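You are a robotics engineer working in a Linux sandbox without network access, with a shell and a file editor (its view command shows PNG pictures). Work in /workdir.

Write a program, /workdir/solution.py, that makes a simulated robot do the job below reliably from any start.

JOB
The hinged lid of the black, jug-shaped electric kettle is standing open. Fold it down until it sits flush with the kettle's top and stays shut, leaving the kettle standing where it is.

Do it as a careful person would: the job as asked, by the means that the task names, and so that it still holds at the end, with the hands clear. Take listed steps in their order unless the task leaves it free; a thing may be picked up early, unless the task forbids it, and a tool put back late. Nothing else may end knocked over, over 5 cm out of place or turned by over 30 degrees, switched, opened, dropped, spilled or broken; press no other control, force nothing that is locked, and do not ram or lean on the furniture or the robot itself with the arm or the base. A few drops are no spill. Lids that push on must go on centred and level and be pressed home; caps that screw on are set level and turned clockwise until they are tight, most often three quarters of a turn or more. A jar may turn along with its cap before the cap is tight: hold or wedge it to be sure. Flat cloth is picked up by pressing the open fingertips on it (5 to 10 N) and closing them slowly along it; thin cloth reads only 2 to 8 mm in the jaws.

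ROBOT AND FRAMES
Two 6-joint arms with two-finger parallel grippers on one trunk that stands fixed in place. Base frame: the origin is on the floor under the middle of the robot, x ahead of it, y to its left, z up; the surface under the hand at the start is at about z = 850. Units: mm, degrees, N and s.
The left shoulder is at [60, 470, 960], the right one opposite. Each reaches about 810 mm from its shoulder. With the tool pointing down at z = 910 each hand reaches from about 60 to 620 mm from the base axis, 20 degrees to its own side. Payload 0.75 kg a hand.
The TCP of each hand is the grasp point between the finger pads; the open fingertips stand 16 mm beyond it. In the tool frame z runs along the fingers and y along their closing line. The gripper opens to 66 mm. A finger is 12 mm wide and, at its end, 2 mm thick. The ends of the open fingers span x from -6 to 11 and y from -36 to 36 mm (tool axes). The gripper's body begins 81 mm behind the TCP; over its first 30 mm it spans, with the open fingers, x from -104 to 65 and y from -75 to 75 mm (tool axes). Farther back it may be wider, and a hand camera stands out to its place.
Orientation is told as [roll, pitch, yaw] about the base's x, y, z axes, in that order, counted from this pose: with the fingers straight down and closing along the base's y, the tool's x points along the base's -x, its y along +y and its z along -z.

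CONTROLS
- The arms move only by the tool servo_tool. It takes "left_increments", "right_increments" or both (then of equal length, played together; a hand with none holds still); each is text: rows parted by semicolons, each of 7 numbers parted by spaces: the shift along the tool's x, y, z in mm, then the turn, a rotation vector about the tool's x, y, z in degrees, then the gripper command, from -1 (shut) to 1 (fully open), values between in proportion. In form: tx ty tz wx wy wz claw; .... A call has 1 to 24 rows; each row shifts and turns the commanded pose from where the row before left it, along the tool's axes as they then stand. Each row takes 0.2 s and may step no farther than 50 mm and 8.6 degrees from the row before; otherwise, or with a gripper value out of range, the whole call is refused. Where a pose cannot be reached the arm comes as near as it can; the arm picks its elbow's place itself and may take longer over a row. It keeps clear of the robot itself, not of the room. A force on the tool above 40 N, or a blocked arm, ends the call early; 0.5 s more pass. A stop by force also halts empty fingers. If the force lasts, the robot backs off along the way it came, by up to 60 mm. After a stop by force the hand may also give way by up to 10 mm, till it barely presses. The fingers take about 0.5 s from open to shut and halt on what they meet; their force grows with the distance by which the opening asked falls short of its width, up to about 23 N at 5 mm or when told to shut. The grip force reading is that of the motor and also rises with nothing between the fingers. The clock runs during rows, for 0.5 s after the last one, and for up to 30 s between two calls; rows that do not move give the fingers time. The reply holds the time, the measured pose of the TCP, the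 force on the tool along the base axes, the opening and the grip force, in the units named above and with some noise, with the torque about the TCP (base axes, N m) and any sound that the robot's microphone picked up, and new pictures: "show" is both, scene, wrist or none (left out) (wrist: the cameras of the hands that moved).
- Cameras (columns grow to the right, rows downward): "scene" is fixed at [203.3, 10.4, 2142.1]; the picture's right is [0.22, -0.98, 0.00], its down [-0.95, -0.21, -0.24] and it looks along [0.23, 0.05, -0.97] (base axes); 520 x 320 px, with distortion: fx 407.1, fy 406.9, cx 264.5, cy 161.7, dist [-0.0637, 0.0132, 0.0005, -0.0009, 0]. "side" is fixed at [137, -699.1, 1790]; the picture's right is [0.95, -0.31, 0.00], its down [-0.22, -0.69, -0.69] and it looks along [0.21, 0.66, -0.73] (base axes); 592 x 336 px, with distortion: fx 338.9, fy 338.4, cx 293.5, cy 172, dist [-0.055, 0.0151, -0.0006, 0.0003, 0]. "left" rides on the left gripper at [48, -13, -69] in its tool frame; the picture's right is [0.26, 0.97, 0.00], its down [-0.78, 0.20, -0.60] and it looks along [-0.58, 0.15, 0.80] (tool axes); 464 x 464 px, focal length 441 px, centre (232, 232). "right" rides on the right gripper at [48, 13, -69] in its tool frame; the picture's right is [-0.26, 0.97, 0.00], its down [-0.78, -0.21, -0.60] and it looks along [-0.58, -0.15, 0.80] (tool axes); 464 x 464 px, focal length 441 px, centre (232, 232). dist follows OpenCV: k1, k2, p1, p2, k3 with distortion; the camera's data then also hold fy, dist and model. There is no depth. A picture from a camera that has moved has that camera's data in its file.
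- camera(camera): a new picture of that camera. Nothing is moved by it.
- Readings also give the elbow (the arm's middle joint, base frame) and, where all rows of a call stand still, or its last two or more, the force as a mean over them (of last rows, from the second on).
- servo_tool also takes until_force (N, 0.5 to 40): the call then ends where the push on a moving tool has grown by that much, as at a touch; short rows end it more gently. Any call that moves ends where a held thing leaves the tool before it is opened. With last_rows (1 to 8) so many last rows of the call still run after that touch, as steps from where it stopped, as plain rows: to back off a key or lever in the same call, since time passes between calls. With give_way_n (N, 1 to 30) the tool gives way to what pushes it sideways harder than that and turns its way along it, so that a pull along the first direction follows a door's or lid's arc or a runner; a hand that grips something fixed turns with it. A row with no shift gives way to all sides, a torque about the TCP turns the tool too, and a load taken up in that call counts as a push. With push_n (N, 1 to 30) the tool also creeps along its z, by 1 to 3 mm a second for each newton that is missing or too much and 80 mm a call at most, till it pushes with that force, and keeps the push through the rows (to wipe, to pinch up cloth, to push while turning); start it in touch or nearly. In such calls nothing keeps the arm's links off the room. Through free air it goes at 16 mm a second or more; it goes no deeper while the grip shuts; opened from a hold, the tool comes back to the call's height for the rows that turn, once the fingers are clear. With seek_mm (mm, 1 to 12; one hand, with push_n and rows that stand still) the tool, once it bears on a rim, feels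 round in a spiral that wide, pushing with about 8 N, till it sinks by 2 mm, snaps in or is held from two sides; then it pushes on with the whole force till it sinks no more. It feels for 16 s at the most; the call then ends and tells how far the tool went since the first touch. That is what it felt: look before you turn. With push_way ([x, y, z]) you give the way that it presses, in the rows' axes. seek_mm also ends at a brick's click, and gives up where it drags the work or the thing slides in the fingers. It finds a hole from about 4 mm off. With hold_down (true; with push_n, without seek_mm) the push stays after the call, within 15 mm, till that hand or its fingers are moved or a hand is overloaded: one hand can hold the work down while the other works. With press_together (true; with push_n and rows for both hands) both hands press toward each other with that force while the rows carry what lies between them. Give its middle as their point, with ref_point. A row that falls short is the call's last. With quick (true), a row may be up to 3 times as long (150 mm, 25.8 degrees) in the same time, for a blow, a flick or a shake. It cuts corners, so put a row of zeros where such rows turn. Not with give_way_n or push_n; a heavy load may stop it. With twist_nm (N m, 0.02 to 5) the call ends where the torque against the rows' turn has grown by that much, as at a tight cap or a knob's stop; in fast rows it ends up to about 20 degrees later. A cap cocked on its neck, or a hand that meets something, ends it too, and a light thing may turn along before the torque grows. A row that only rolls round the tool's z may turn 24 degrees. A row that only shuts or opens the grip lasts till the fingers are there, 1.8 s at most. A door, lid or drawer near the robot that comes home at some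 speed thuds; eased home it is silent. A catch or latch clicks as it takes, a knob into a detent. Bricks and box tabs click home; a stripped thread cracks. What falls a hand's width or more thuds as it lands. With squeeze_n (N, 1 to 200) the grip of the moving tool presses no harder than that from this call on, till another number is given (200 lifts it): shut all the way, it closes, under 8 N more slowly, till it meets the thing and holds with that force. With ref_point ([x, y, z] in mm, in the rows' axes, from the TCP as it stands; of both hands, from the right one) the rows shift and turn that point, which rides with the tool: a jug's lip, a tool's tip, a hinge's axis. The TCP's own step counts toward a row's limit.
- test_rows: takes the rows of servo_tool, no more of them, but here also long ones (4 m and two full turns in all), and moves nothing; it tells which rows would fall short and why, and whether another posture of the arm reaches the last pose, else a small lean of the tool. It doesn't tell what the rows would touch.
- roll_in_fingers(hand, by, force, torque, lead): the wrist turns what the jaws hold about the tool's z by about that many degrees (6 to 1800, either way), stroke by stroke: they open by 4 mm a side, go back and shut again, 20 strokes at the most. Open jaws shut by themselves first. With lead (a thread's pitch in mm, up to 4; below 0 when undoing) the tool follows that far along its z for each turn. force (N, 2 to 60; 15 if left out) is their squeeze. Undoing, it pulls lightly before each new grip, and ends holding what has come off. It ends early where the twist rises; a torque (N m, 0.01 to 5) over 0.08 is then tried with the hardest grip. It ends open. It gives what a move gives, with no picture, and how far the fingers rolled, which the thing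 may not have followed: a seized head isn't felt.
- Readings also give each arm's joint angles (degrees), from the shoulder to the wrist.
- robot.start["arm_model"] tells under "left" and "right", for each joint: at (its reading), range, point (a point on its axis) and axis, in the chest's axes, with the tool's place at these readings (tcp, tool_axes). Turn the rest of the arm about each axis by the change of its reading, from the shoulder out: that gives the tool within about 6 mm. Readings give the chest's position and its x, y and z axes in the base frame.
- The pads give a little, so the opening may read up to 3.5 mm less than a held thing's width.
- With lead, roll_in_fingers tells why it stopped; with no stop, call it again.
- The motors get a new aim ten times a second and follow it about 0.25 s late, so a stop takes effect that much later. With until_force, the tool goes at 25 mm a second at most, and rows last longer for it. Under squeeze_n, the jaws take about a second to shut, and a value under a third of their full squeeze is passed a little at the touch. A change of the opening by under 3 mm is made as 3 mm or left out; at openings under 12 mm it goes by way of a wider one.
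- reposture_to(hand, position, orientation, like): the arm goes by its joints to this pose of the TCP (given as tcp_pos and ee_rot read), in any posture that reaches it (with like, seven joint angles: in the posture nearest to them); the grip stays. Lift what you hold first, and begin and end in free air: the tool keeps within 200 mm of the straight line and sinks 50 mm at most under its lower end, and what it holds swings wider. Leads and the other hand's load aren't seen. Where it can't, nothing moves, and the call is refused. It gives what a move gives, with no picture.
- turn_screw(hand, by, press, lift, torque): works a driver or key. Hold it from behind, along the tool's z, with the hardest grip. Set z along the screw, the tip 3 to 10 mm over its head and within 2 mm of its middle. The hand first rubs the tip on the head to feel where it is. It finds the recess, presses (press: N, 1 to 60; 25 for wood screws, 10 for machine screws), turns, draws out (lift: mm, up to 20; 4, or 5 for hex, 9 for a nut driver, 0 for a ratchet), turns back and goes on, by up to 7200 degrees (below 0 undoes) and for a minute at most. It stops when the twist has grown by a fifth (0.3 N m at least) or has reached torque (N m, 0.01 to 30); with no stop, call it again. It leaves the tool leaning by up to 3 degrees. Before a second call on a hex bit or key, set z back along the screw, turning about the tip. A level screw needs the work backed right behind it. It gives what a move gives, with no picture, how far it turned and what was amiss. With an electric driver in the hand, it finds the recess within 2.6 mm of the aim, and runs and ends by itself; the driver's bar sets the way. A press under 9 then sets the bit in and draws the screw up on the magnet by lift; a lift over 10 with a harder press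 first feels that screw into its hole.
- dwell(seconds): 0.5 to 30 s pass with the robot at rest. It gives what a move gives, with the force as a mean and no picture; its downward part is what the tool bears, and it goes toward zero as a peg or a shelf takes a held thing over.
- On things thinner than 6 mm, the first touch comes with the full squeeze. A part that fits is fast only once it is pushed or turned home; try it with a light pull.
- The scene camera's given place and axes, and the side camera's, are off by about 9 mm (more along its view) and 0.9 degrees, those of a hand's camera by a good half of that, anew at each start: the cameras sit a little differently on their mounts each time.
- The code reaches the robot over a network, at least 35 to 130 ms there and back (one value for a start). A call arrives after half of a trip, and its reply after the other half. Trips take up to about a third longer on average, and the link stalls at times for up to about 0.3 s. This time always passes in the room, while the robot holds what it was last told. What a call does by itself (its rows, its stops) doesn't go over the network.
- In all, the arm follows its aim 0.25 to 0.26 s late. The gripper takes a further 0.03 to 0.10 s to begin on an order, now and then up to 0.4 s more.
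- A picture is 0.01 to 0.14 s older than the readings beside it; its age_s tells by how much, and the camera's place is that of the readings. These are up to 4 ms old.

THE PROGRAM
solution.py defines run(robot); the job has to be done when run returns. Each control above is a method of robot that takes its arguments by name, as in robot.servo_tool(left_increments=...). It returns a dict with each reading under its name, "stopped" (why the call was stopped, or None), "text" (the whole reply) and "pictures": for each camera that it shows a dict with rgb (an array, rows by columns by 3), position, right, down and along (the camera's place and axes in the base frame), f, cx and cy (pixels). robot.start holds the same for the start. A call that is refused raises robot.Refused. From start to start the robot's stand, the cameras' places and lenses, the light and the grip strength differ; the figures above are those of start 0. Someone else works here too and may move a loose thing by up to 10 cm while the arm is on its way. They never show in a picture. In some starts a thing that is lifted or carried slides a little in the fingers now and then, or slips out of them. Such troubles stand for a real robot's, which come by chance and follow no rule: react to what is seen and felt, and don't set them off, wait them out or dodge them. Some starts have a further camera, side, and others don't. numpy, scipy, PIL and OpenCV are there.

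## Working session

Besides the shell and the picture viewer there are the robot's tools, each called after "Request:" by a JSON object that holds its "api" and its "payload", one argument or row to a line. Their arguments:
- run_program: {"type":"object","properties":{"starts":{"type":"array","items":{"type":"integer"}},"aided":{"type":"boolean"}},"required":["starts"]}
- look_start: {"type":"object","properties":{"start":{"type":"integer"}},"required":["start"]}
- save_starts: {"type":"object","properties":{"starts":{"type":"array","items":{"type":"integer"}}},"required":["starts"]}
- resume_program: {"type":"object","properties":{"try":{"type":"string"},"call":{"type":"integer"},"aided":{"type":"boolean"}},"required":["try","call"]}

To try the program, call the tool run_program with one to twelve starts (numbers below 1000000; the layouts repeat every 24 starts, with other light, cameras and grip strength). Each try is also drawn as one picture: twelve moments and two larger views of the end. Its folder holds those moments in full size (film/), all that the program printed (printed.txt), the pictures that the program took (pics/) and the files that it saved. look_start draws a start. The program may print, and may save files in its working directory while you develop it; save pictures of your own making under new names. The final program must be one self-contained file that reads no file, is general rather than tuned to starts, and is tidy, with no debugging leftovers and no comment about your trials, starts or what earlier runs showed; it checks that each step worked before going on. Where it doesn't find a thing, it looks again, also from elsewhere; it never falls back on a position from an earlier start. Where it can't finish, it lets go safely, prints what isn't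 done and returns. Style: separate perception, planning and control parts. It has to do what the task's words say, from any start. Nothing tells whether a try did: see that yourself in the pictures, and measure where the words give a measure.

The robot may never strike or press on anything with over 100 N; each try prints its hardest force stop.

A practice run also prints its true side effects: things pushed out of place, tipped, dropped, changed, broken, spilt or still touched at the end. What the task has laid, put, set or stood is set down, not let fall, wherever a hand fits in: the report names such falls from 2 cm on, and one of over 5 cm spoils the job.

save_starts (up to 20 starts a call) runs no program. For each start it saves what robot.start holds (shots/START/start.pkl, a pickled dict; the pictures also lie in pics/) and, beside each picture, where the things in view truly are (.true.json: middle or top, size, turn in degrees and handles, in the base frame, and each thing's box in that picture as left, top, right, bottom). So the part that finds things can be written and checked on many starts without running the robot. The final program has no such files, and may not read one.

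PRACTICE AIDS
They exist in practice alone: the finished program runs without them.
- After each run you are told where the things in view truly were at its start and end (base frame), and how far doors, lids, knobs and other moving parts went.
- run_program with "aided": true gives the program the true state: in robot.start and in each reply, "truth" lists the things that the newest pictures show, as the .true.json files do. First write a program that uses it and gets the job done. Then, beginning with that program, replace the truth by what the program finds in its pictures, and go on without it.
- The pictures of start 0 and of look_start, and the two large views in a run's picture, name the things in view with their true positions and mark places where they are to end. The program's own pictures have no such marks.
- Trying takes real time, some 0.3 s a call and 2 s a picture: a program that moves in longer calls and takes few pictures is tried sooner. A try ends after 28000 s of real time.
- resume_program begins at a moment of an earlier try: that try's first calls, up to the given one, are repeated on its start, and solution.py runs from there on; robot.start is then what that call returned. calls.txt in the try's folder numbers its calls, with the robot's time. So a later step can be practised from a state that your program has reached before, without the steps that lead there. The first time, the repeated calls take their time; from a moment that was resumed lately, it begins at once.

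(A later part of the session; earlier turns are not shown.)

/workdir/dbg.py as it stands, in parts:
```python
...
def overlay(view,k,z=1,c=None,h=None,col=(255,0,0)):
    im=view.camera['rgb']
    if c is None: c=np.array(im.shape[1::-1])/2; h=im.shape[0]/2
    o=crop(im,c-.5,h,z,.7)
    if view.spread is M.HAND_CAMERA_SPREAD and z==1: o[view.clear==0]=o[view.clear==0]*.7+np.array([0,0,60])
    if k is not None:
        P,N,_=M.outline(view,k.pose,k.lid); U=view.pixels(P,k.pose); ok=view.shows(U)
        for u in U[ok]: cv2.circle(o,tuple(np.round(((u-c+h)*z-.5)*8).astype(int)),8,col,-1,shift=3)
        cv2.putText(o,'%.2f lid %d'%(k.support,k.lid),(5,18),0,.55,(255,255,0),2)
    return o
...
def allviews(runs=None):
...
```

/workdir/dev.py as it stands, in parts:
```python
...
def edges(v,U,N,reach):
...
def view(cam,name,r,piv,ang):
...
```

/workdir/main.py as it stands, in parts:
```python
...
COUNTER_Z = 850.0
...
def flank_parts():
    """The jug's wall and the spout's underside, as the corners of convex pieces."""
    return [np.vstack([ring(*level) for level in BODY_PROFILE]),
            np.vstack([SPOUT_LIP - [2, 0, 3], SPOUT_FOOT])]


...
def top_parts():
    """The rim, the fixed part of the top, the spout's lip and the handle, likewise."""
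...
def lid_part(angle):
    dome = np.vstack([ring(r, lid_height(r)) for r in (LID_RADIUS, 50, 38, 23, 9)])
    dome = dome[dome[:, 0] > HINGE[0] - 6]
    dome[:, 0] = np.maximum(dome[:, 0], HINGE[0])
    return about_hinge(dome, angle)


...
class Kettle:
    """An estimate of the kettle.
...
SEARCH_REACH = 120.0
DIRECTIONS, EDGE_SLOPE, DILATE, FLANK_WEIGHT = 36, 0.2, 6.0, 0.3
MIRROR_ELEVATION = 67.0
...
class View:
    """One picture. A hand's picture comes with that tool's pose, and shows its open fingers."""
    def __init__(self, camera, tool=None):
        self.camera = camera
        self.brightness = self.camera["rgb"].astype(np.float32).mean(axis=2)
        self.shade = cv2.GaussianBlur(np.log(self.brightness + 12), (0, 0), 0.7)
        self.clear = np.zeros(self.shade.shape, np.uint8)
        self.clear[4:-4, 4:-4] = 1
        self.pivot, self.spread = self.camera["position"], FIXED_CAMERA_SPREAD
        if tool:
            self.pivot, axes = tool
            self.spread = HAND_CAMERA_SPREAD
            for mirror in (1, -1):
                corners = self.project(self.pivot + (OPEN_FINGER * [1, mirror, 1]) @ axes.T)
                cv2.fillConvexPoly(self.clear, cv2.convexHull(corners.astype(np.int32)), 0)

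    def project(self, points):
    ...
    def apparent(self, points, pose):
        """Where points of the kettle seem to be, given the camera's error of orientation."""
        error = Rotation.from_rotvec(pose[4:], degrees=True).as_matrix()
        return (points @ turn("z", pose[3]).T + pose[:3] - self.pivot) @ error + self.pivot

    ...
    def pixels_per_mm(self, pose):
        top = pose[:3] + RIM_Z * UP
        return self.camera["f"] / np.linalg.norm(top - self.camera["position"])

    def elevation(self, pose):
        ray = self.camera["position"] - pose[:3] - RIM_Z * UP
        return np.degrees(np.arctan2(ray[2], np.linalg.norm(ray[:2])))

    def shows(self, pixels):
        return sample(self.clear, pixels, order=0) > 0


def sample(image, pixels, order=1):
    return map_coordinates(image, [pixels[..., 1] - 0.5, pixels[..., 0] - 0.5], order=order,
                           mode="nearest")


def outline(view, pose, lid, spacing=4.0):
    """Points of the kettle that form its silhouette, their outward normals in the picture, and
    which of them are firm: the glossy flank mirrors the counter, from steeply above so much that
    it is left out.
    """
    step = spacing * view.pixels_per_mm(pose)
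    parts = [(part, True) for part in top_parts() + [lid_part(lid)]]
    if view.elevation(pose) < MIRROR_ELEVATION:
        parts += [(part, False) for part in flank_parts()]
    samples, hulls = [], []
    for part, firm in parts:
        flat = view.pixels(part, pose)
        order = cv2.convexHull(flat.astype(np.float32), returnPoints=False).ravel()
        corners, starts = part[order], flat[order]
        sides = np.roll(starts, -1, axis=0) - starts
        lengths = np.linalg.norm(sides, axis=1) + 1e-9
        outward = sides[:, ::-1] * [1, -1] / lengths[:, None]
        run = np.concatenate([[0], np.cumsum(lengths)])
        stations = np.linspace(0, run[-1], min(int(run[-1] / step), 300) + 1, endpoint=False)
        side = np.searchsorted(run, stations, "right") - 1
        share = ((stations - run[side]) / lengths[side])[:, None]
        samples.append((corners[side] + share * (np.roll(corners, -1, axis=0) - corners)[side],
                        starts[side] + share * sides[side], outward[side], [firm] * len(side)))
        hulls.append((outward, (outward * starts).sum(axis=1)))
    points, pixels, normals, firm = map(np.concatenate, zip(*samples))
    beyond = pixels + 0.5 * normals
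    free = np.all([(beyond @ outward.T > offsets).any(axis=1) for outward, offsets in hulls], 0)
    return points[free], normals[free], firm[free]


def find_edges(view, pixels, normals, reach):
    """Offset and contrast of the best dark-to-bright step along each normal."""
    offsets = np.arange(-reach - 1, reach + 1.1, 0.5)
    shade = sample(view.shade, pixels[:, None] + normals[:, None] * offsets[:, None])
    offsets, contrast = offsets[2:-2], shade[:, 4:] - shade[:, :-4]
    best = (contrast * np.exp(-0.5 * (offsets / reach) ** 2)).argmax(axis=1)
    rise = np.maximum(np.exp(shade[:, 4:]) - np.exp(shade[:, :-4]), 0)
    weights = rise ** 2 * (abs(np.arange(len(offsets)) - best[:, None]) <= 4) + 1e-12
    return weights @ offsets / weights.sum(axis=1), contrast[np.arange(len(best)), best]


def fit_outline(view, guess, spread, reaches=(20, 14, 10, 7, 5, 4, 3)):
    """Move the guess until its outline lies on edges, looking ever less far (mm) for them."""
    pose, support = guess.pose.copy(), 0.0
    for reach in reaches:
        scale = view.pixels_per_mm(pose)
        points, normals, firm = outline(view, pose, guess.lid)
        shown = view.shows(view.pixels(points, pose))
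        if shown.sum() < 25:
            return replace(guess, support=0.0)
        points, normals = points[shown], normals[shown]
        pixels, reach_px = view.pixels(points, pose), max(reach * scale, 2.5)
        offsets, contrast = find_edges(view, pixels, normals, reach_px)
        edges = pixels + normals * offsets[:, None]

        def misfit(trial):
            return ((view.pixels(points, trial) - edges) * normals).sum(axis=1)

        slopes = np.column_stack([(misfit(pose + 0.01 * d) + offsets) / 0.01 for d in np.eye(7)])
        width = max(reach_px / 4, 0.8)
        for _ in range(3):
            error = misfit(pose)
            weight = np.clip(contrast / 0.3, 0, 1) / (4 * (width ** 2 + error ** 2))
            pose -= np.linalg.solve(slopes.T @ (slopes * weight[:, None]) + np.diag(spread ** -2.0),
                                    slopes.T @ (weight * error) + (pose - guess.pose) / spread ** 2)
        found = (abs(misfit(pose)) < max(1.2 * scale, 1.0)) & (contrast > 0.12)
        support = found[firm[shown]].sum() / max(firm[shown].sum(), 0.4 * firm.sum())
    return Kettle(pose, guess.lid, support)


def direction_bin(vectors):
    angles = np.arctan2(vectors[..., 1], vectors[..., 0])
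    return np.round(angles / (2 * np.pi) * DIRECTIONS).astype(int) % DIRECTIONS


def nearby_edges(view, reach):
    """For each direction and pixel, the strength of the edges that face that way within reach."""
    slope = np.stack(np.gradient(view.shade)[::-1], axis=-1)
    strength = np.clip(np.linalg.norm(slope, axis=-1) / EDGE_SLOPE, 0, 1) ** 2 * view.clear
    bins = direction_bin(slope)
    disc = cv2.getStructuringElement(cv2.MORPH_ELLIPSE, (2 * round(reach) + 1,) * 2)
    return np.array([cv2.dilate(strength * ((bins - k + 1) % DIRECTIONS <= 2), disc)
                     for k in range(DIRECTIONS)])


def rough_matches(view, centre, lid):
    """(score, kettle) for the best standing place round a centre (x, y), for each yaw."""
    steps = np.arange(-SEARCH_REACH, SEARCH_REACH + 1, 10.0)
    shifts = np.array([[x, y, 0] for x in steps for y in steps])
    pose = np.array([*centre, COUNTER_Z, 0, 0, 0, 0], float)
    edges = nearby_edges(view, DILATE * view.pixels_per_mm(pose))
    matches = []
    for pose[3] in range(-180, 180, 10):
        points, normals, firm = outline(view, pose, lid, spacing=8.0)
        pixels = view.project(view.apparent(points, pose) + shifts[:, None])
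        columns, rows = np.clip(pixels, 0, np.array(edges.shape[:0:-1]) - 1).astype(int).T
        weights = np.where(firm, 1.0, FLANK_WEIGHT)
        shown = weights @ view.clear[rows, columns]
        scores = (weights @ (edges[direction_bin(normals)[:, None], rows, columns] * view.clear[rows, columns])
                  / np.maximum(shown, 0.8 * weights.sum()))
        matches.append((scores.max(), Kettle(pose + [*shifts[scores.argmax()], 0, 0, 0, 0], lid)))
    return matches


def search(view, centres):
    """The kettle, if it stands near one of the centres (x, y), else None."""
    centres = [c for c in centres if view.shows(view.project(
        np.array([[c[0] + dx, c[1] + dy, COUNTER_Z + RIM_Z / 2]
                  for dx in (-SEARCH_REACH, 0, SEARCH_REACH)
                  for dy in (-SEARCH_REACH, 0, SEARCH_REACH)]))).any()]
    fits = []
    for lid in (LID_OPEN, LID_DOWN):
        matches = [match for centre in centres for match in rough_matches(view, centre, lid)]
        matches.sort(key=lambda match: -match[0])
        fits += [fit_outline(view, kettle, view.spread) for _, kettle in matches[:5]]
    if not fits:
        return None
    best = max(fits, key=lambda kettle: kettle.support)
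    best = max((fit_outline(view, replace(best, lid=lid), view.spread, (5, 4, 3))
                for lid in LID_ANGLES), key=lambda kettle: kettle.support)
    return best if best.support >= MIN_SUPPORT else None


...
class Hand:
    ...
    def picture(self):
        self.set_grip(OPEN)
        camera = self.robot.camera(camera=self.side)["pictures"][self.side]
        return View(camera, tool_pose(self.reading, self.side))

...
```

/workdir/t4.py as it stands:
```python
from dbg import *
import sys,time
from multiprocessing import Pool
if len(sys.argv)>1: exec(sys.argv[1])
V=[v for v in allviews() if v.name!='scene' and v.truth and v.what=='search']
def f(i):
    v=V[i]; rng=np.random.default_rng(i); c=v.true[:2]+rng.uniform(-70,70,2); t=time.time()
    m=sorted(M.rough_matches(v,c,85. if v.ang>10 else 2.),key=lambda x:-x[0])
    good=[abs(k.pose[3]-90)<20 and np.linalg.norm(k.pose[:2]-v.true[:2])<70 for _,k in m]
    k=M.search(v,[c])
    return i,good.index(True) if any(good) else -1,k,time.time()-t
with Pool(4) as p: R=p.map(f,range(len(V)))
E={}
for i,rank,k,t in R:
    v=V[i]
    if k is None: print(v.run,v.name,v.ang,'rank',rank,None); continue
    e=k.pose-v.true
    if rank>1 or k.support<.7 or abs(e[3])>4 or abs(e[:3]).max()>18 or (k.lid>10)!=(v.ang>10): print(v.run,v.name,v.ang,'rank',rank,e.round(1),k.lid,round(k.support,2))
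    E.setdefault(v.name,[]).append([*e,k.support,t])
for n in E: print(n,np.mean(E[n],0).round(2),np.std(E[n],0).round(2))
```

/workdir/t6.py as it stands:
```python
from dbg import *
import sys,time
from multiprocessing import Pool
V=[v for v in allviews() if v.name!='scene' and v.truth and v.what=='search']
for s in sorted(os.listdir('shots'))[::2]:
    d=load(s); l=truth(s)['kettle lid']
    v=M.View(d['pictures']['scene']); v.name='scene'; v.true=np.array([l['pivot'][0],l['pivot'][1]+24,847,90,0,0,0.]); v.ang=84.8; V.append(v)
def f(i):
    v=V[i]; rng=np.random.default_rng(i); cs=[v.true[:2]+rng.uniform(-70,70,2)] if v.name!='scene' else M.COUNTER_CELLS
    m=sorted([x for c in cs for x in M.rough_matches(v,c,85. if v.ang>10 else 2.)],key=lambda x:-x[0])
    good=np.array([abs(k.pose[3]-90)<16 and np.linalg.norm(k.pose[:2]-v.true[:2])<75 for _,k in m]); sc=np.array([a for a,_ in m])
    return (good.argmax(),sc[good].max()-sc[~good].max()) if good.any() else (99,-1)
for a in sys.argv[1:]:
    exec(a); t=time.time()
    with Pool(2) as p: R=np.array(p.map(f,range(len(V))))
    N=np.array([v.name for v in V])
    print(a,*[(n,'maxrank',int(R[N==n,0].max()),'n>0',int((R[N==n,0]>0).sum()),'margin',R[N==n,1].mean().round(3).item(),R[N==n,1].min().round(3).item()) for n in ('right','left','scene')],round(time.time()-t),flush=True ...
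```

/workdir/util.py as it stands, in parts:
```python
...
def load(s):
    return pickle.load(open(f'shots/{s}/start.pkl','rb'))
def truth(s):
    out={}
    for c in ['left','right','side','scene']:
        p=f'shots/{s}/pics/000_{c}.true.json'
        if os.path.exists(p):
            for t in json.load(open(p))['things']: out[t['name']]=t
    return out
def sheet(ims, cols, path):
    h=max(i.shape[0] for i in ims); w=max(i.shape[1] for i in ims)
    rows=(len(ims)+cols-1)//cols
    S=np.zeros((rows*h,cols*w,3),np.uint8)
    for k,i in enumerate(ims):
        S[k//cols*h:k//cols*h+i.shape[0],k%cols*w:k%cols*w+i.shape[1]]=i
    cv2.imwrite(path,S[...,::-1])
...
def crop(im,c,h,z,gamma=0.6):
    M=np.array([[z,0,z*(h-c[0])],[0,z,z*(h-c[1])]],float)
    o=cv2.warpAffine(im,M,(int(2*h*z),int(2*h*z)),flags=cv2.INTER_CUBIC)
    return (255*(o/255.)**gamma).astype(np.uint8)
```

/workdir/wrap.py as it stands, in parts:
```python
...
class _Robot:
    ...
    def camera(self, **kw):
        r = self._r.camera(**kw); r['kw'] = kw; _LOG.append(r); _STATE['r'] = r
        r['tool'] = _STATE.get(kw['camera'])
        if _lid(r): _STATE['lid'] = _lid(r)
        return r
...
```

View /workdir/v/a.png

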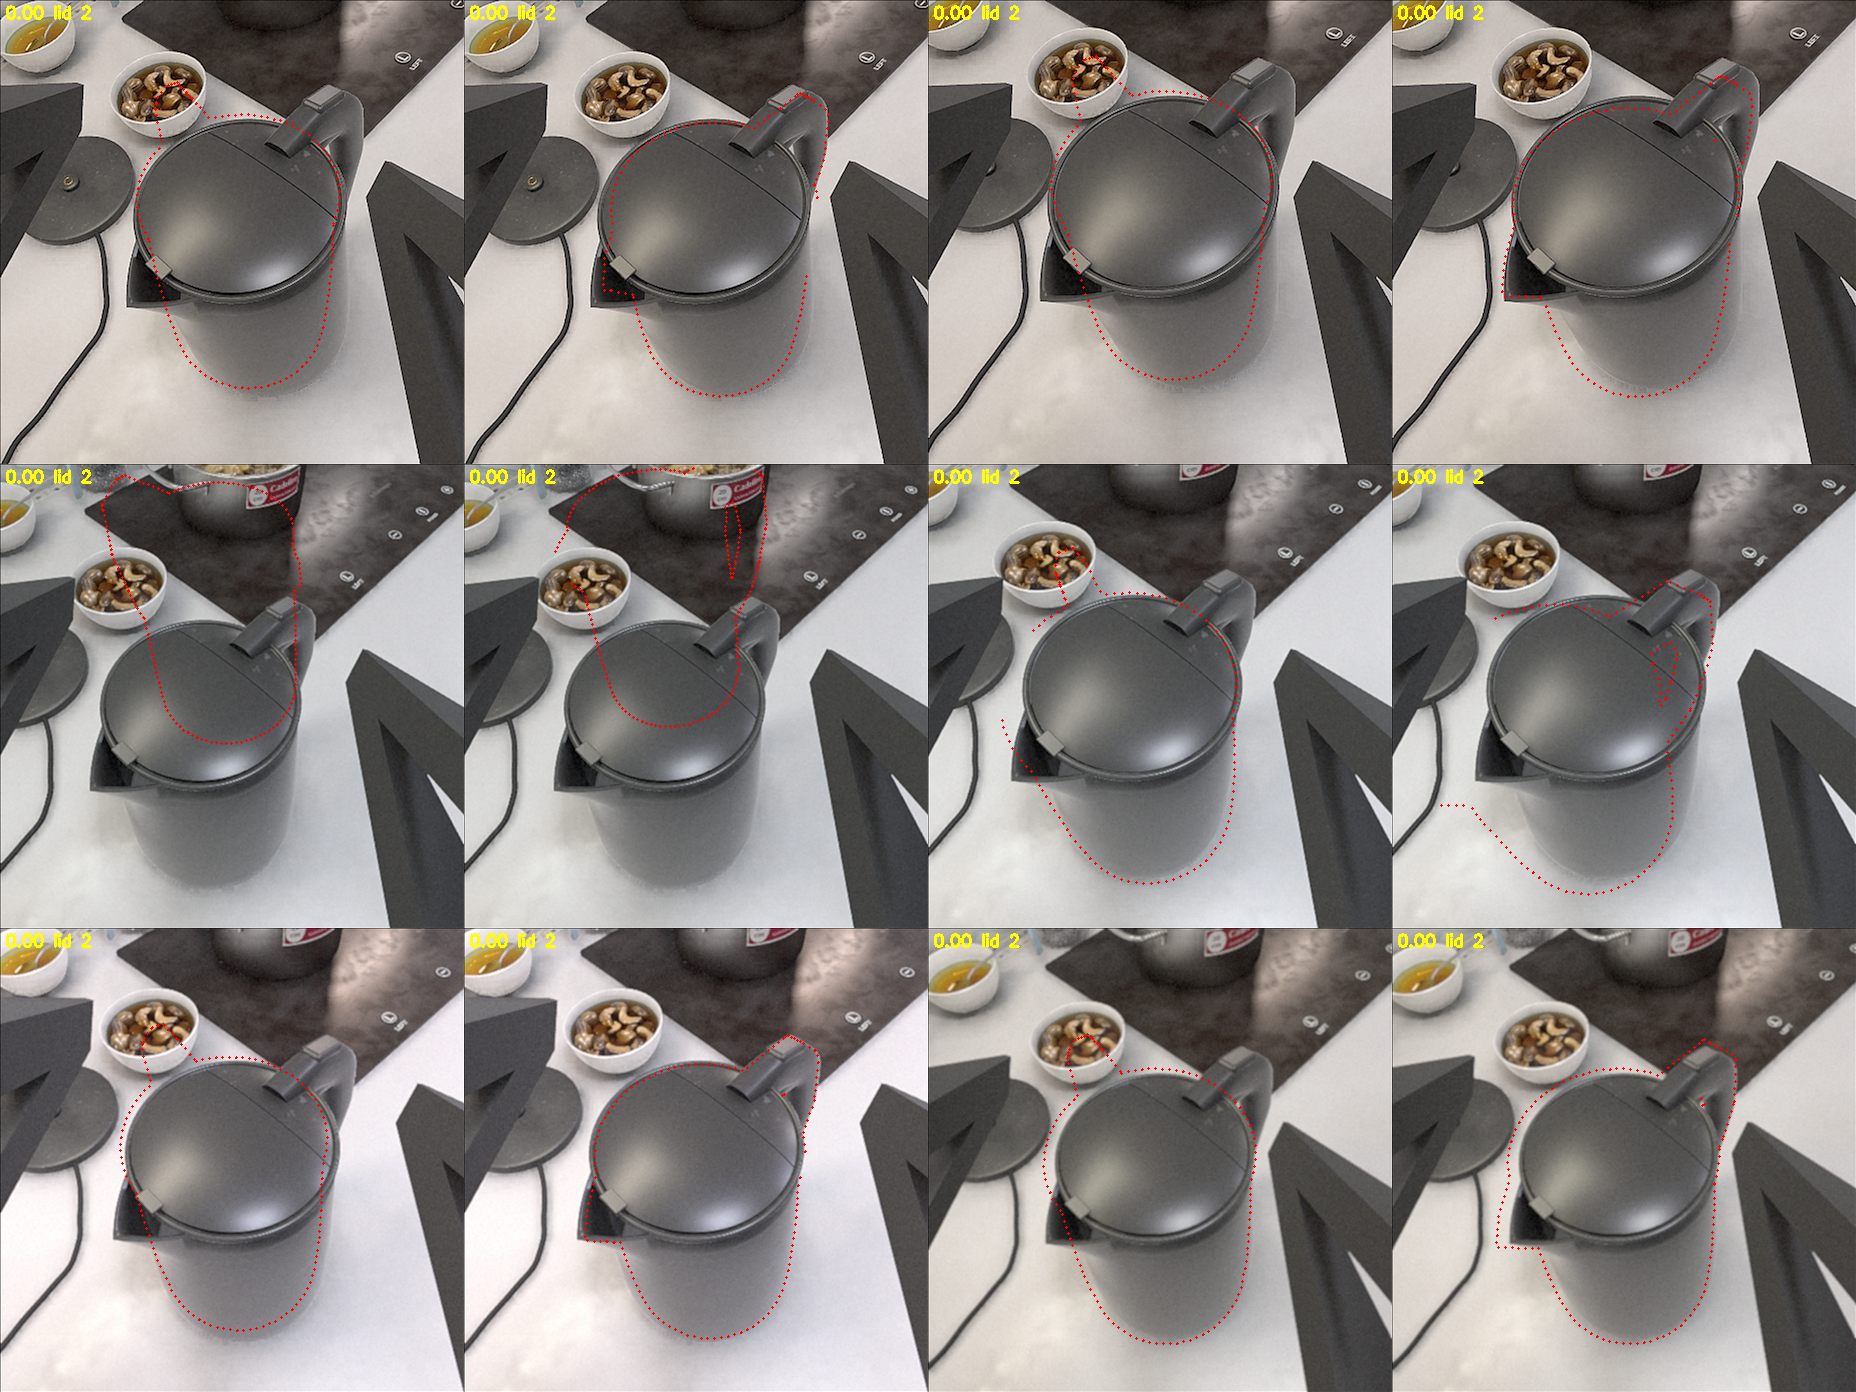

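```bash
cd /workdir && python - <<'E'
s=open('main.py').read()
s=s.replace('''    return np.array([cv2.dilate(strength * ((bins - k + 1) % DIRECTIONS <= 2), disc)
                     for k in range(DIRECTIONS)])
''','''    edges = np.array([cv2.dilate(strength * ((bins - k + 1) % DIRECTIONS <= 2), disc)
                      for k in range(DIRECTIONS)])
    return edges - TEX * edges.mean(axis=0)
''')
s=s.replace("DIRECTIONS, EDGE_SLOPE, DILATE, FLANK_WEIGHT = 36, 0.2, 6.0, 0.3","DIRECTIONS, EDGE_SLOPE, DILATE, FLANK_WEIGHT, TEX = 36, 0.15, 6.0, 0.3, 1.0")
open('main.py','w').write(s)
E
export OMP_NUM_THREADS=1 OPENBLAS_NUM_THREADS=1; python t6.py pass M.MIRROR_ELEVATION=0 "M.DILATE=8" "M.EDGE_SLOPE=.1" "M.EDGE_SLOPE=.15;M.TEX=.6"
```

```text
pass ('right', 'maxrank', 1, 'n>0', 1, 'margin', 0.132, -0.009) ('left', 'maxrank', 2, 'n>0', 5, 'margin', 0.052, -0.063) ('scene', 'maxrank', 0, 'n>0', 0, 'margin', 0.294, 0.193) 46
M.MIRROR_ELEVATION=0 ('right', 'maxrank', 1, 'n>0', 1, 'margin', 0.127, -0.023) ('left', 'maxrank', 1, 'n>0', 3, 'margin', 0.086, -0.081) ('scene', 'maxrank', 0, 'n>0', 0, 'margin', 0.285, 0.147) 44
M.DILATE=8 ('right', 'maxrank', 1, 'n>0', 1, 'margin', 0.117, -0.013) ('left', 'maxrank', 2, 'n>0', 4, 'margin', 0.064, -0.074) ('scene', 'maxrank', 0, 'n>0', 0, 'margin', 0.232, 0.025) 49
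M.EDGE_SLOPE=.1 ('right', 'maxrank', 2, 'n>0', 2, 'margin', 0.096, -0.04) ('left', 'maxrank', 3, 'n>0', 3, 'margin', 0.06, -0.046) ('scene', 'maxrank', 0, 'n>0', 0, 'margin', 0.222, 0.045) 48
M.EDGE_SLOPE=.15;M.TEX=.6 ('right', 'maxrank', 0, 'n>0', 0, 'margin', 0.12, 0.008) ('left', 'maxrank', 5, 'n>0', 3, 'margin', 0.078, -0.08) ('scene', 'maxrank', 0, 'n>0', 0, 'margin', 0.271, 0.046) 49
```

```bash
cd /workdir && python - <<'E'
s=open('main.py').read()
old=s[s.index('def outline('):s.index('    samples, hulls = [], []')]
s=s.replace(old,'''def outline(view, pose, lid, with_flank, spacing):
    """Points of the kettle that form its silhouette, and their outward normals in the picture.

    A third array tells which are firm: all but the glossy flank's, which mirrors the counter.
    """
    step = spacing * view.pixels_per_mm(pose)
    parts = [(part, True) for part in top_parts() + [lid_part(lid)]]
    if with_flank:
        parts += [(part, False) for part in flank_parts()]
''')
s=s.replace("        points, normals, firm = outline(view, pose, guess.lid)","        points, normals, firm = outline(view, pose, guess.lid, with_flank, spacing=4.0)")
s=s.replace('''    pose, support = guess.pose.copy(), 0.0
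''','''    pose, support = guess.pose.copy(), 0.0
    with_flank = view.elevation(pose) < MIRROR_ELEVATION
''')
old=s[s.index('def nearby_edges'):s.index('def search(')]
s=s.replace(old,'''def nearby_edges(view, reach):
    """For each direction and pixel, how strong an edge faces that way within reach (pixels).

    Texture, which has edges of all directions, counts for nothing.
    """
    slope = np.stack(np.gradient(view.shade)[::-1], axis=-1)
    strength = np.clip(np.linalg.norm(slope, axis=-1) / EDGE_SLOPE, 0, 1) ** 2 * view.clear
    bins = direction_bin(slope)
    disc = cv2.getStructuringElement(cv2.MORPH_ELLIPSE, (2 * round(reach) + 1,) * 2)
    edges = np.array([cv2.dilate(strength * ((bins - k + 1) % DIRECTIONS <= 2), disc)
                      for k in range(DIRECTIONS)])
    return (edges - edges.mean(axis=0)) * view.clear


def rough_matches(view, centre, lid):
    """(score, kettle) for the best standing place round a centre (x, y), for each yaw."""
    steps = np.arange(-SEARCH_REACH, SEARCH_REACH + 1, 10.0)
    shifts = np.array([[x, y, 0] for x in steps for y in steps])
    pose = np.array([*centre, COUNTER_Z, 0, 0, 0, 0], float)
    edges = nearby_edges(view, 6 * view.pixels_per_mm(pose))
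    matches = []
    for yaw in range(-180, 180, 10):
        pose[3] = yaw
        points, normals, _ = outline(view, pose, lid, with_flank=False, spacing=8.0)
        pixels = view.project(view.apparent(points, pose) + shifts[:, None])
        columns, rows = np.clip(pixels, 0, np.array(view.clear.shape[::-1]) - 1).astype(int).T
        scores = (edges[direction_bin(normals)[:, None], rows, columns].sum(axis=0)
                  / np.maximum(view.clear[rows, columns].sum(axis=0), 0.8 * len(points)))
        matches.append((scores.max(), Kettle(pose + [*shifts[scores.argmax()], 0, 0, 0, 0], lid)))
    return matches


''')
s=s.replace("DIRECTIONS, EDGE_SLOPE, DILATE, FLANK_WEIGHT, TEX = 36, 0.15, 6.0, 0.3, 1.0","DIRECTIONS, EDGE_SLOPE = 36, 0.15")
open('main.py','w').write(s)
E
sed -i 's/M.outline(view,k.pose,k.lid)/M.outline(view,k.pose,k.lid,view.elevation(k.pose)<M.MIRROR_ELEVATION,4.)/' dbg.py; sed -i 's/Pool(4)/Pool(2)/' t4.py
export OMP_NUM_THREADS=1 OPENBLAS_NUM_THREADS=1; python t4.py
```

```text
009_start0 left 2.7 rank 0 [ 6.9  1.3 10.1  0.6  4.2 -2.2 -0.1] 2.0 0.65
009_start0 left -0.0 rank 0 [ 6.8  1.2  9.8  0.9  4.1 -2.1 -0.1] 2.0 0.6
009_start1 left 2.6 rank 0 [-4.4  0.2 10.7  2.1  2.5 -0.3 -0.1] 2.0 0.67
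010_start4 left 2.7 rank 1 [-2.5 -4.1  9.5 -0.5 -0.5  0.4  0. ] 2.0 0.67
010_start4 left -0.0 rank 0 [-3.  -4.6  9.3 -0.9 -0.6  0.5 -0.2] 2.0 0.67
010_start6 left 2.6 rank 0 [ 8.2  2.4 -8.7  0.4  0.5 -0.8 -0. ] 2.0 0.7
010_start6 left -0.0 rank 1 [ 7.5  2.6 -9.1  0.1  0.4 -0.6 -0.3] 2.0 0.69
010_start7 left -0.0 rank 0 [-6.   3.8 -4.6 -1.2 -2.4 -0.4 -0. ] 2.0 0.61
010_start8 left 2.6 rank 1 [-7.7 -0.8 10.1 -0.3 -1.   3.3  0. ] 2.0 0.68
right [-0.29  1.51  3.56 -0.52 -1.07 -1.35  0.07  0.89  1.84] [6.5  7.02 5.8  1.46 3.8  3.97 0.28 0.03 0.17]
left [-0.47 -1.6   2.07 -0.18 -0.56  0.81 -0.01  0.72  1.78] [6.54 4.82 7.99 1.14 2.47 1.95 0.18 0.05 0.22]
```

```bash
cd /workdir && cat > t5.py <<'E'
from dbg import *
V=[v for v in allviews() if v.name=='left' and v.truth and v.what=='search']
ims=[]
for v in (V[2],V[3],V[19],V[23]):
    k=M.search(v,[v.true[:2]])
    P,N,F=M.outline(v,k.pose,k.lid,True,4.); U=v.pixels(P,k.pose); sc=v.pixels_per_mm(k.pose)
    off,c=M.find_edges(v,U,N,3*sc)
    cc=v.pixels(np.array([[-10,0,170.]]),k.pose)[0]; h=150; z=3
    o=crop(v.camera['rgb'],cc-.5,h,z,.7)
    for u,a,b,f,s in zip(U,off,c,F,v.shows(U)):
        if s: cv2.circle(o,tuple(np.round(((u-cc+h)*z-.5)*8).astype(int)),20 if f else 10,(0,255,0) if abs(a)<1.2*sc and b>.12 else (255,0,0) if b<=.12 else (255,255,0),-1,shift=3)
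    ims.append(o)
sheet(ims,2,'v/a.png')
E
python t5.py
```

```text
(no output)
```

View /workdir/v/a.png

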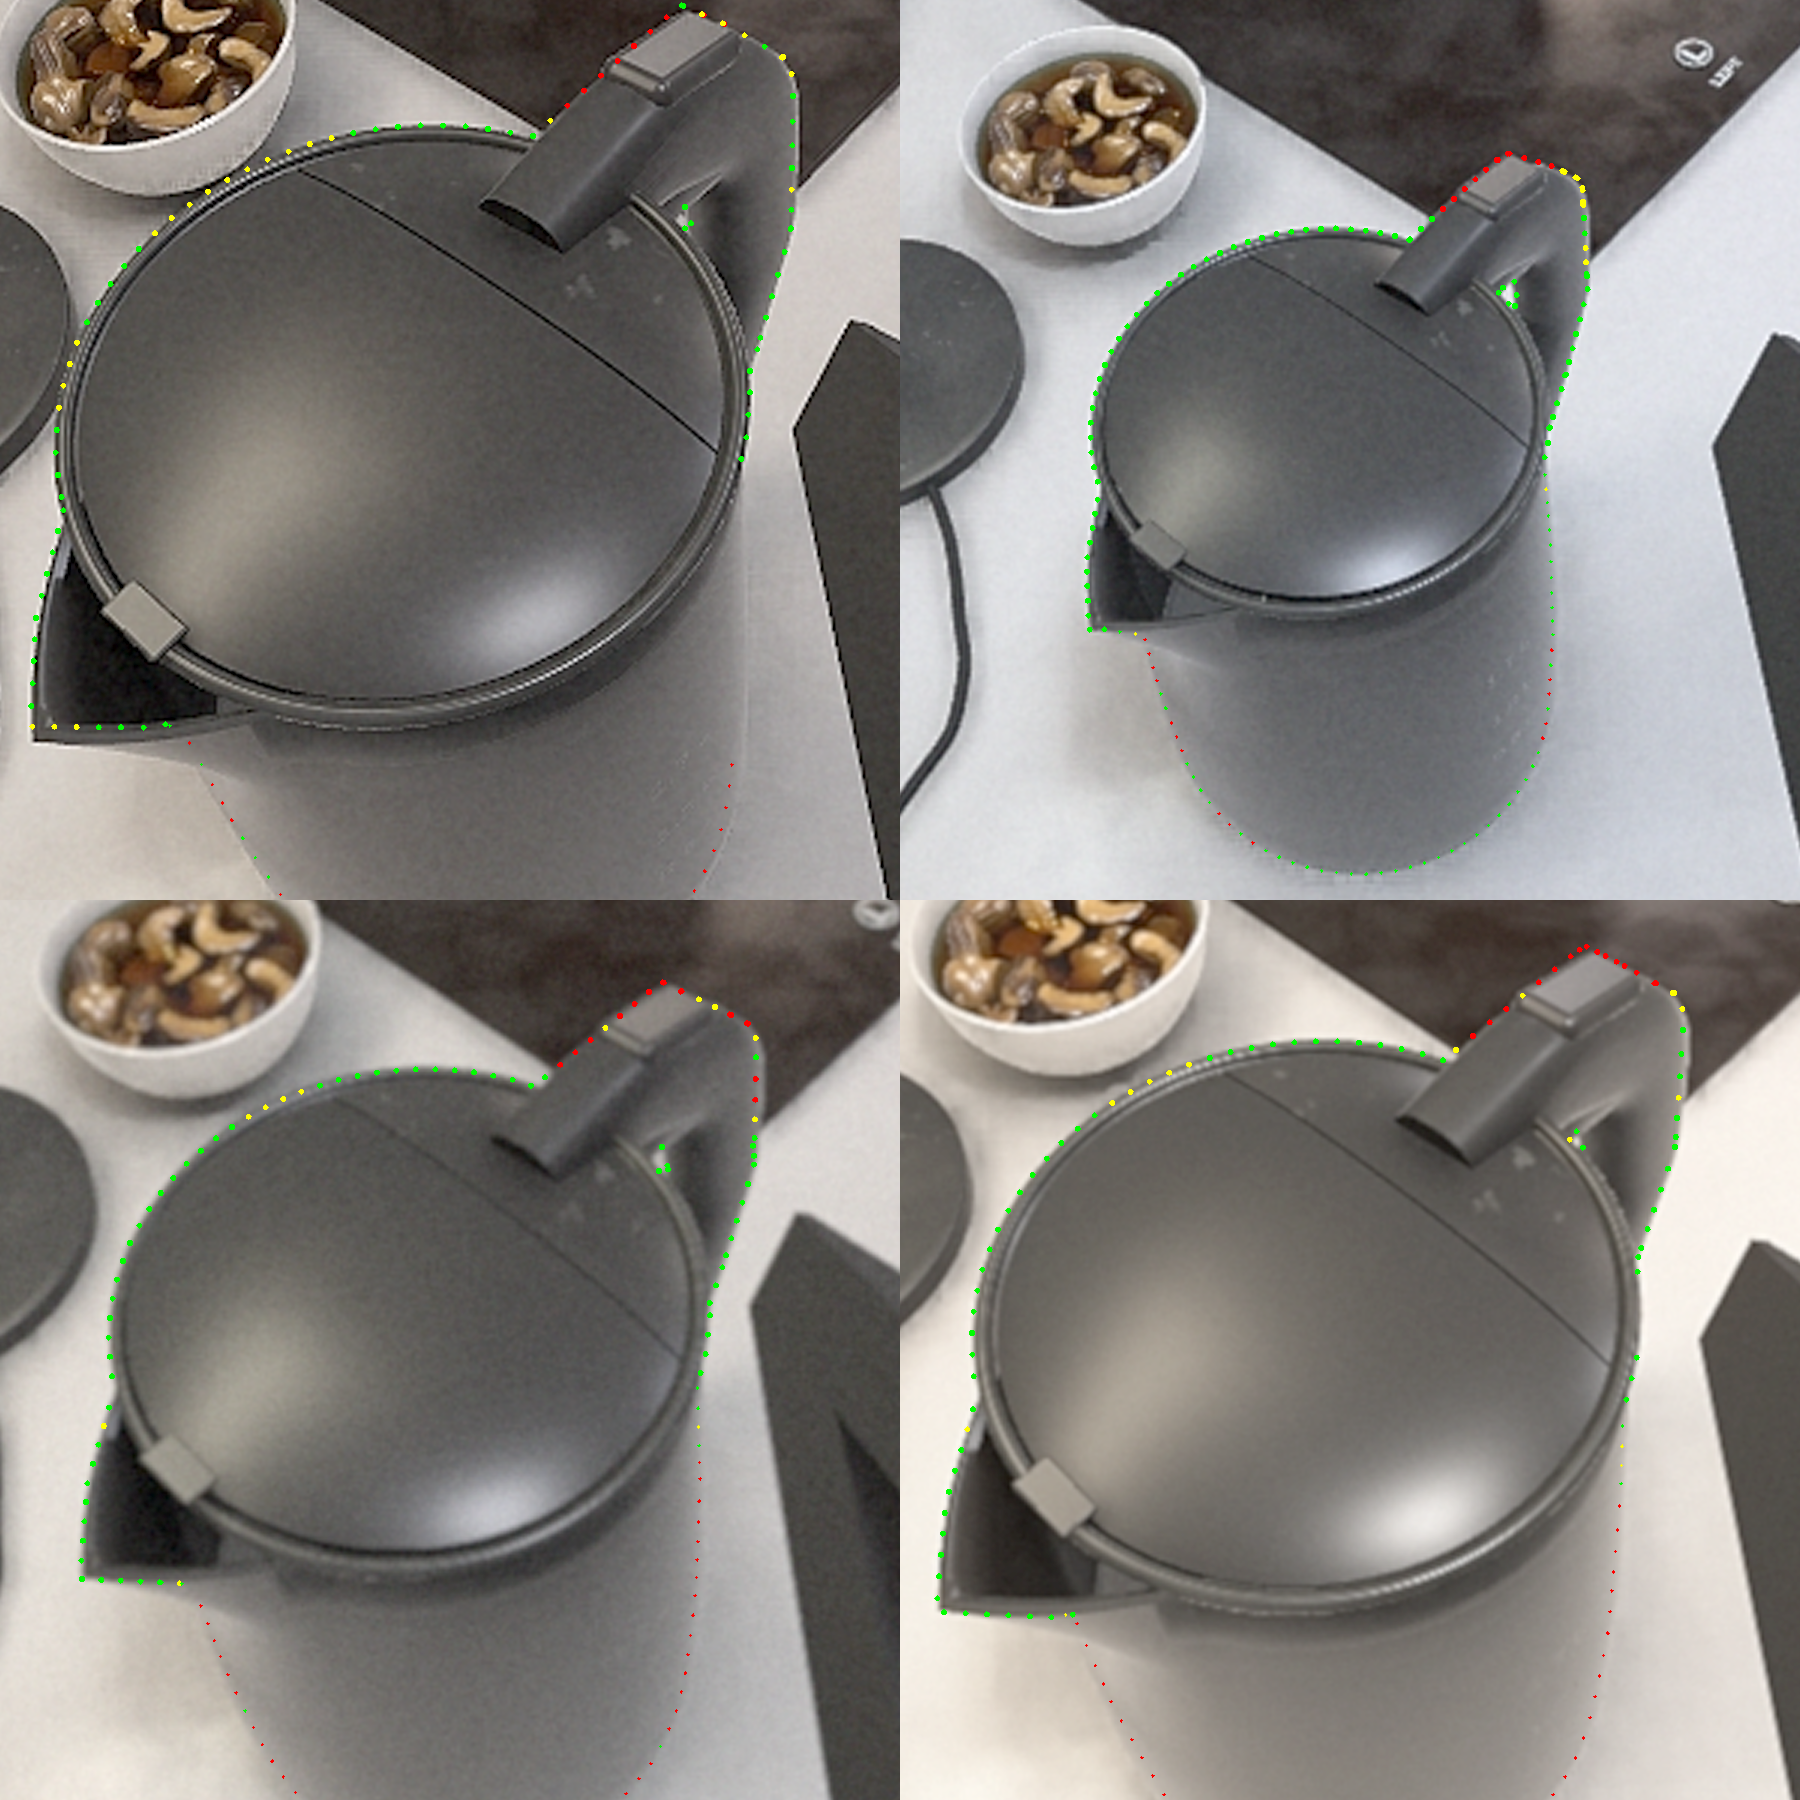

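```bash
cd /workdir && python - <<'E'
s=open('main.py').read()
s=s.replace("np.log(self.brightness + 12)","np.log(self.brightness + BLACK)")
s=s.replace("DIRECTIONS, EDGE_SLOPE = 36, 0.15","DIRECTIONS, EDGE_SLOPE = 36, 0.15\nBLACK, REVERSED, TOL = 12, 0.0, 1.2")
old=s[s.index('def find_edges'):s.index('def fit_outline')]
s=s.replace(old,'''def find_edges(view, pixels, normals, reach):
    """Offset and contrast of the best step along each normal; dark to bright is preferred."""
    offsets = np.arange(-reach - 1, reach + 1.1, 0.5)
    shade = sample(view.shade, pixels[:, None] + normals[:, None] * offsets[:, None])
    offsets, rise = offsets[2:-2], shade[:, 4:] - shade[:, :-4]
    contrast = np.maximum(rise, -REVERSED * rise)
    best = (contrast * np.exp(-0.5 * (offsets / reach) ** 2)).argmax(axis=1)
    weights = contrast ** 2 * (abs(np.arange(len(offsets)) - best[:, None]) <= 4) + 1e-12
    return weights @ offsets / weights.sum(axis=1), contrast[np.arange(len(best)), best]


''')
s=s.replace("max(1.2 * scale, 1.0)) & (contrast > 0.12)","max(TOL * scale, 1.0)) & (contrast > MINC)").replace("BLACK, REVERSED, TOL = 12, 0.0, 1.2","BLACK, REVERSED, TOL, MINC = 12, 0.0, 1.2, 0.12")
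open('main.py','w').write(s)
E
cat > t7.py <<'E'
from dbg import *
import sys,time
from multiprocessing import Pool
def getV():
    V=[v for v in allviews() if v.name!='scene' and v.truth and v.what=='search']
    for s in sorted(os.listdir('shots'))[::3]:
        d=load(s); l=truth(s)['kettle lid']
        v=M.View(d['pictures']['scene']); v.name='scene'; v.true=np.array([l['pivot'][0],l['pivot'][1]+24,847,90,0,0,0.]); v.ang=84.8; V.append(v)
    return V
def cand(i):
    v=V[i]; rng=np.random.default_rng(i); cs=[v.true[:2]+rng.uniform(-70,70,2)] if v.name!='scene' else M.COUNTER_CELLS
    return [k for lid in (85.,2.) for _,k in sorted([x for c in cs for x in M.rough_matches(v,c,lid)],key=lambda x:-x[0])[:6]]
def f(i):
    v=V[i]; F=[M.fit_outline(v,k,v.spread) for k in C[i]]
    good=np.array([abs(k.pose[3]-90)<8 and np.linalg.norm(k.pose[:2]-v.true[:2])<35 for k in F]); sc=np.array([k.support for k in F])
    lid=np.array([(k.lid>10)==(v.ang>10) for k in F])
    b=F[np.argmax(sc*(good&lid))]
    return np.max(sc*(good&lid)),np.max(sc*~good),np.max(sc*(good&~lid)),*(b.pose-v.true)[:4]
V=getV()
with Pool(2) as p: C=p.map(cand,range(len(V)))
for a in sys.argv[1:]:
    exec(a); t=time.time(); V=getV()
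    with Pool(2) as p: R=np.array(p.map(f,range(len(V))))
    N=np.array([v.name for v in V]); print(a)
    for n in ('right','left','scene'):
        r=R[N==n]; print('  ',n,'true %.2f min %.2f | false %.2f max %.2f | margin min %.2f | lid margin min %.2f'%(r[:,0].mean(),r[:,0].min(),r[:,1].mean(),r[:,1].max(),(r[:,0]-r[:,1]).min(),(r[:,0]-r[:,2]).min()),r[:,3:].mean(0).round(1),r[:,3:].std(0).round(1),flush=True)
E
export OMP_NUM_THREADS=1 OPENBLAS_NUM_THREADS=1; python t7.py pass "M.BLACK=40;M.MINC=.09" "M.REVERSED=.5" "M.REVERSED=.6;M.MINC=.07;M.TOL=1.5" "M.BLACK=80;M.MINC=.05"
```

```text
pass
   right true 0.89 min 0.83 | false 0.57 max 0.75 | margin min 0.18 | lid margin min 0.01 [ 0.1  1.8  2.9 -0.6] [6.5 6.9 5.8 1.5]
   left true 0.74 min 0.51 | false 0.52 max 0.61 | margin min 0.02 | lid margin min 0.06 [ 0.1 -2.2  1.3 -0.2] [6.6 5.  7.7 1.2]
   scene true 0.91 min 0.81 | false 0.55 max 0.76 | margin min 0.05 | lid margin min -0.01 [ 1.8  2.9 -3.2  0.1] [6.2 6.5 6.1 0.9]
M.BLACK=40;M.MINC=.09
   right true 0.90 min 0.85 | false 0.55 max 0.77 | margin min 0.13 | lid margin min 0.02 [-0.1  1.6  3.1 -0.5] [6.5 7.2 5.8 1.5]
   left true 0.74 min 0.60 | false 0.51 max 0.62 | margin min 0.11 | lid margin min 0.07 [-0.4 -1.7  1.6 -0.2] [6.4 5.  7.7 1.2]
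   scene true 0.92 min 0.81 | false 0.54 max 0.75 | margin min 0.07 | lid margin min -0.02 [ 1.9  2.8 -2.9  0.1] [6.3 6.5 6.2 0.8]
M.REVERSED=.5
   right true 0.90 min 0.84 | false 0.55 max 0.75 | margin min 0.15 | lid margin min 0.01 [-0.1  1.6  3.1 -0.5] [6.4 7.2 5.8 1.5]
   left true 0.90 min 0.64 | false 0.55 max 0.64 | margin min 0.15 | lid margin min 0.00 [-0.7 -1.4  1.7 -0.2] [6.2 5.  7.7 1.2]
   scene true 0.92 min 0.82 | false 0.54 max 0.75 | margin min 0.07 | lid margin min -0.02 [ 1.6  2.8 -3.7  0.1] [6.4 6.6 6.4 0.8]
M.REVERSED=.6;M.MINC=.07;M.TOL=1.5
   right true 0.93 min 0.87 | false 0.62 max 0.81 | margin min 0.10 | lid margin min 0.02 [-0.   1.5  3.1 -0.5] [6.5 7.2 5.8 1.5]
   left true 0.96 min 0.89 | false 0.60 max 0.71 | margin min 0.21 | lid margin min 0.10 [-0.4 -1.4  1.6 -0.1] [6.  5.1 7.8 1.1]
   scene true 0.91 min 0.83 | false 0.54 max 0.78 | margin min 0.06 | lid margin min -0.02 [ 1.6  2.8 -4.1  0.1] [6.4 6.6 6.2 0.8]
M.BLACK=80;M.MINC=.05
   right true 0.93 min 0.87 | false 0.60 max 0.81 | margin min 0.13 | lid margin min 0.02 [ 0.   1.4  3.2 -0.6] [6.4 7.3 5.8 1.5]
   left true 0.95 min 0.72 | false 0.61 max 0.75 | margin min 0.15 | lid margin min 0.03 [-0.9 -1.4  1.8 -0.2] [6.2 4.9 7.6 1.1]
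   scene true 0.91 min 0.84 | false 0.54 max 0.76 | margin min 0.09 | lid margin min -0.04 [ 1.7  2.7 -3.6  0.1] [6.4 6.6 6.1 0.7]
```

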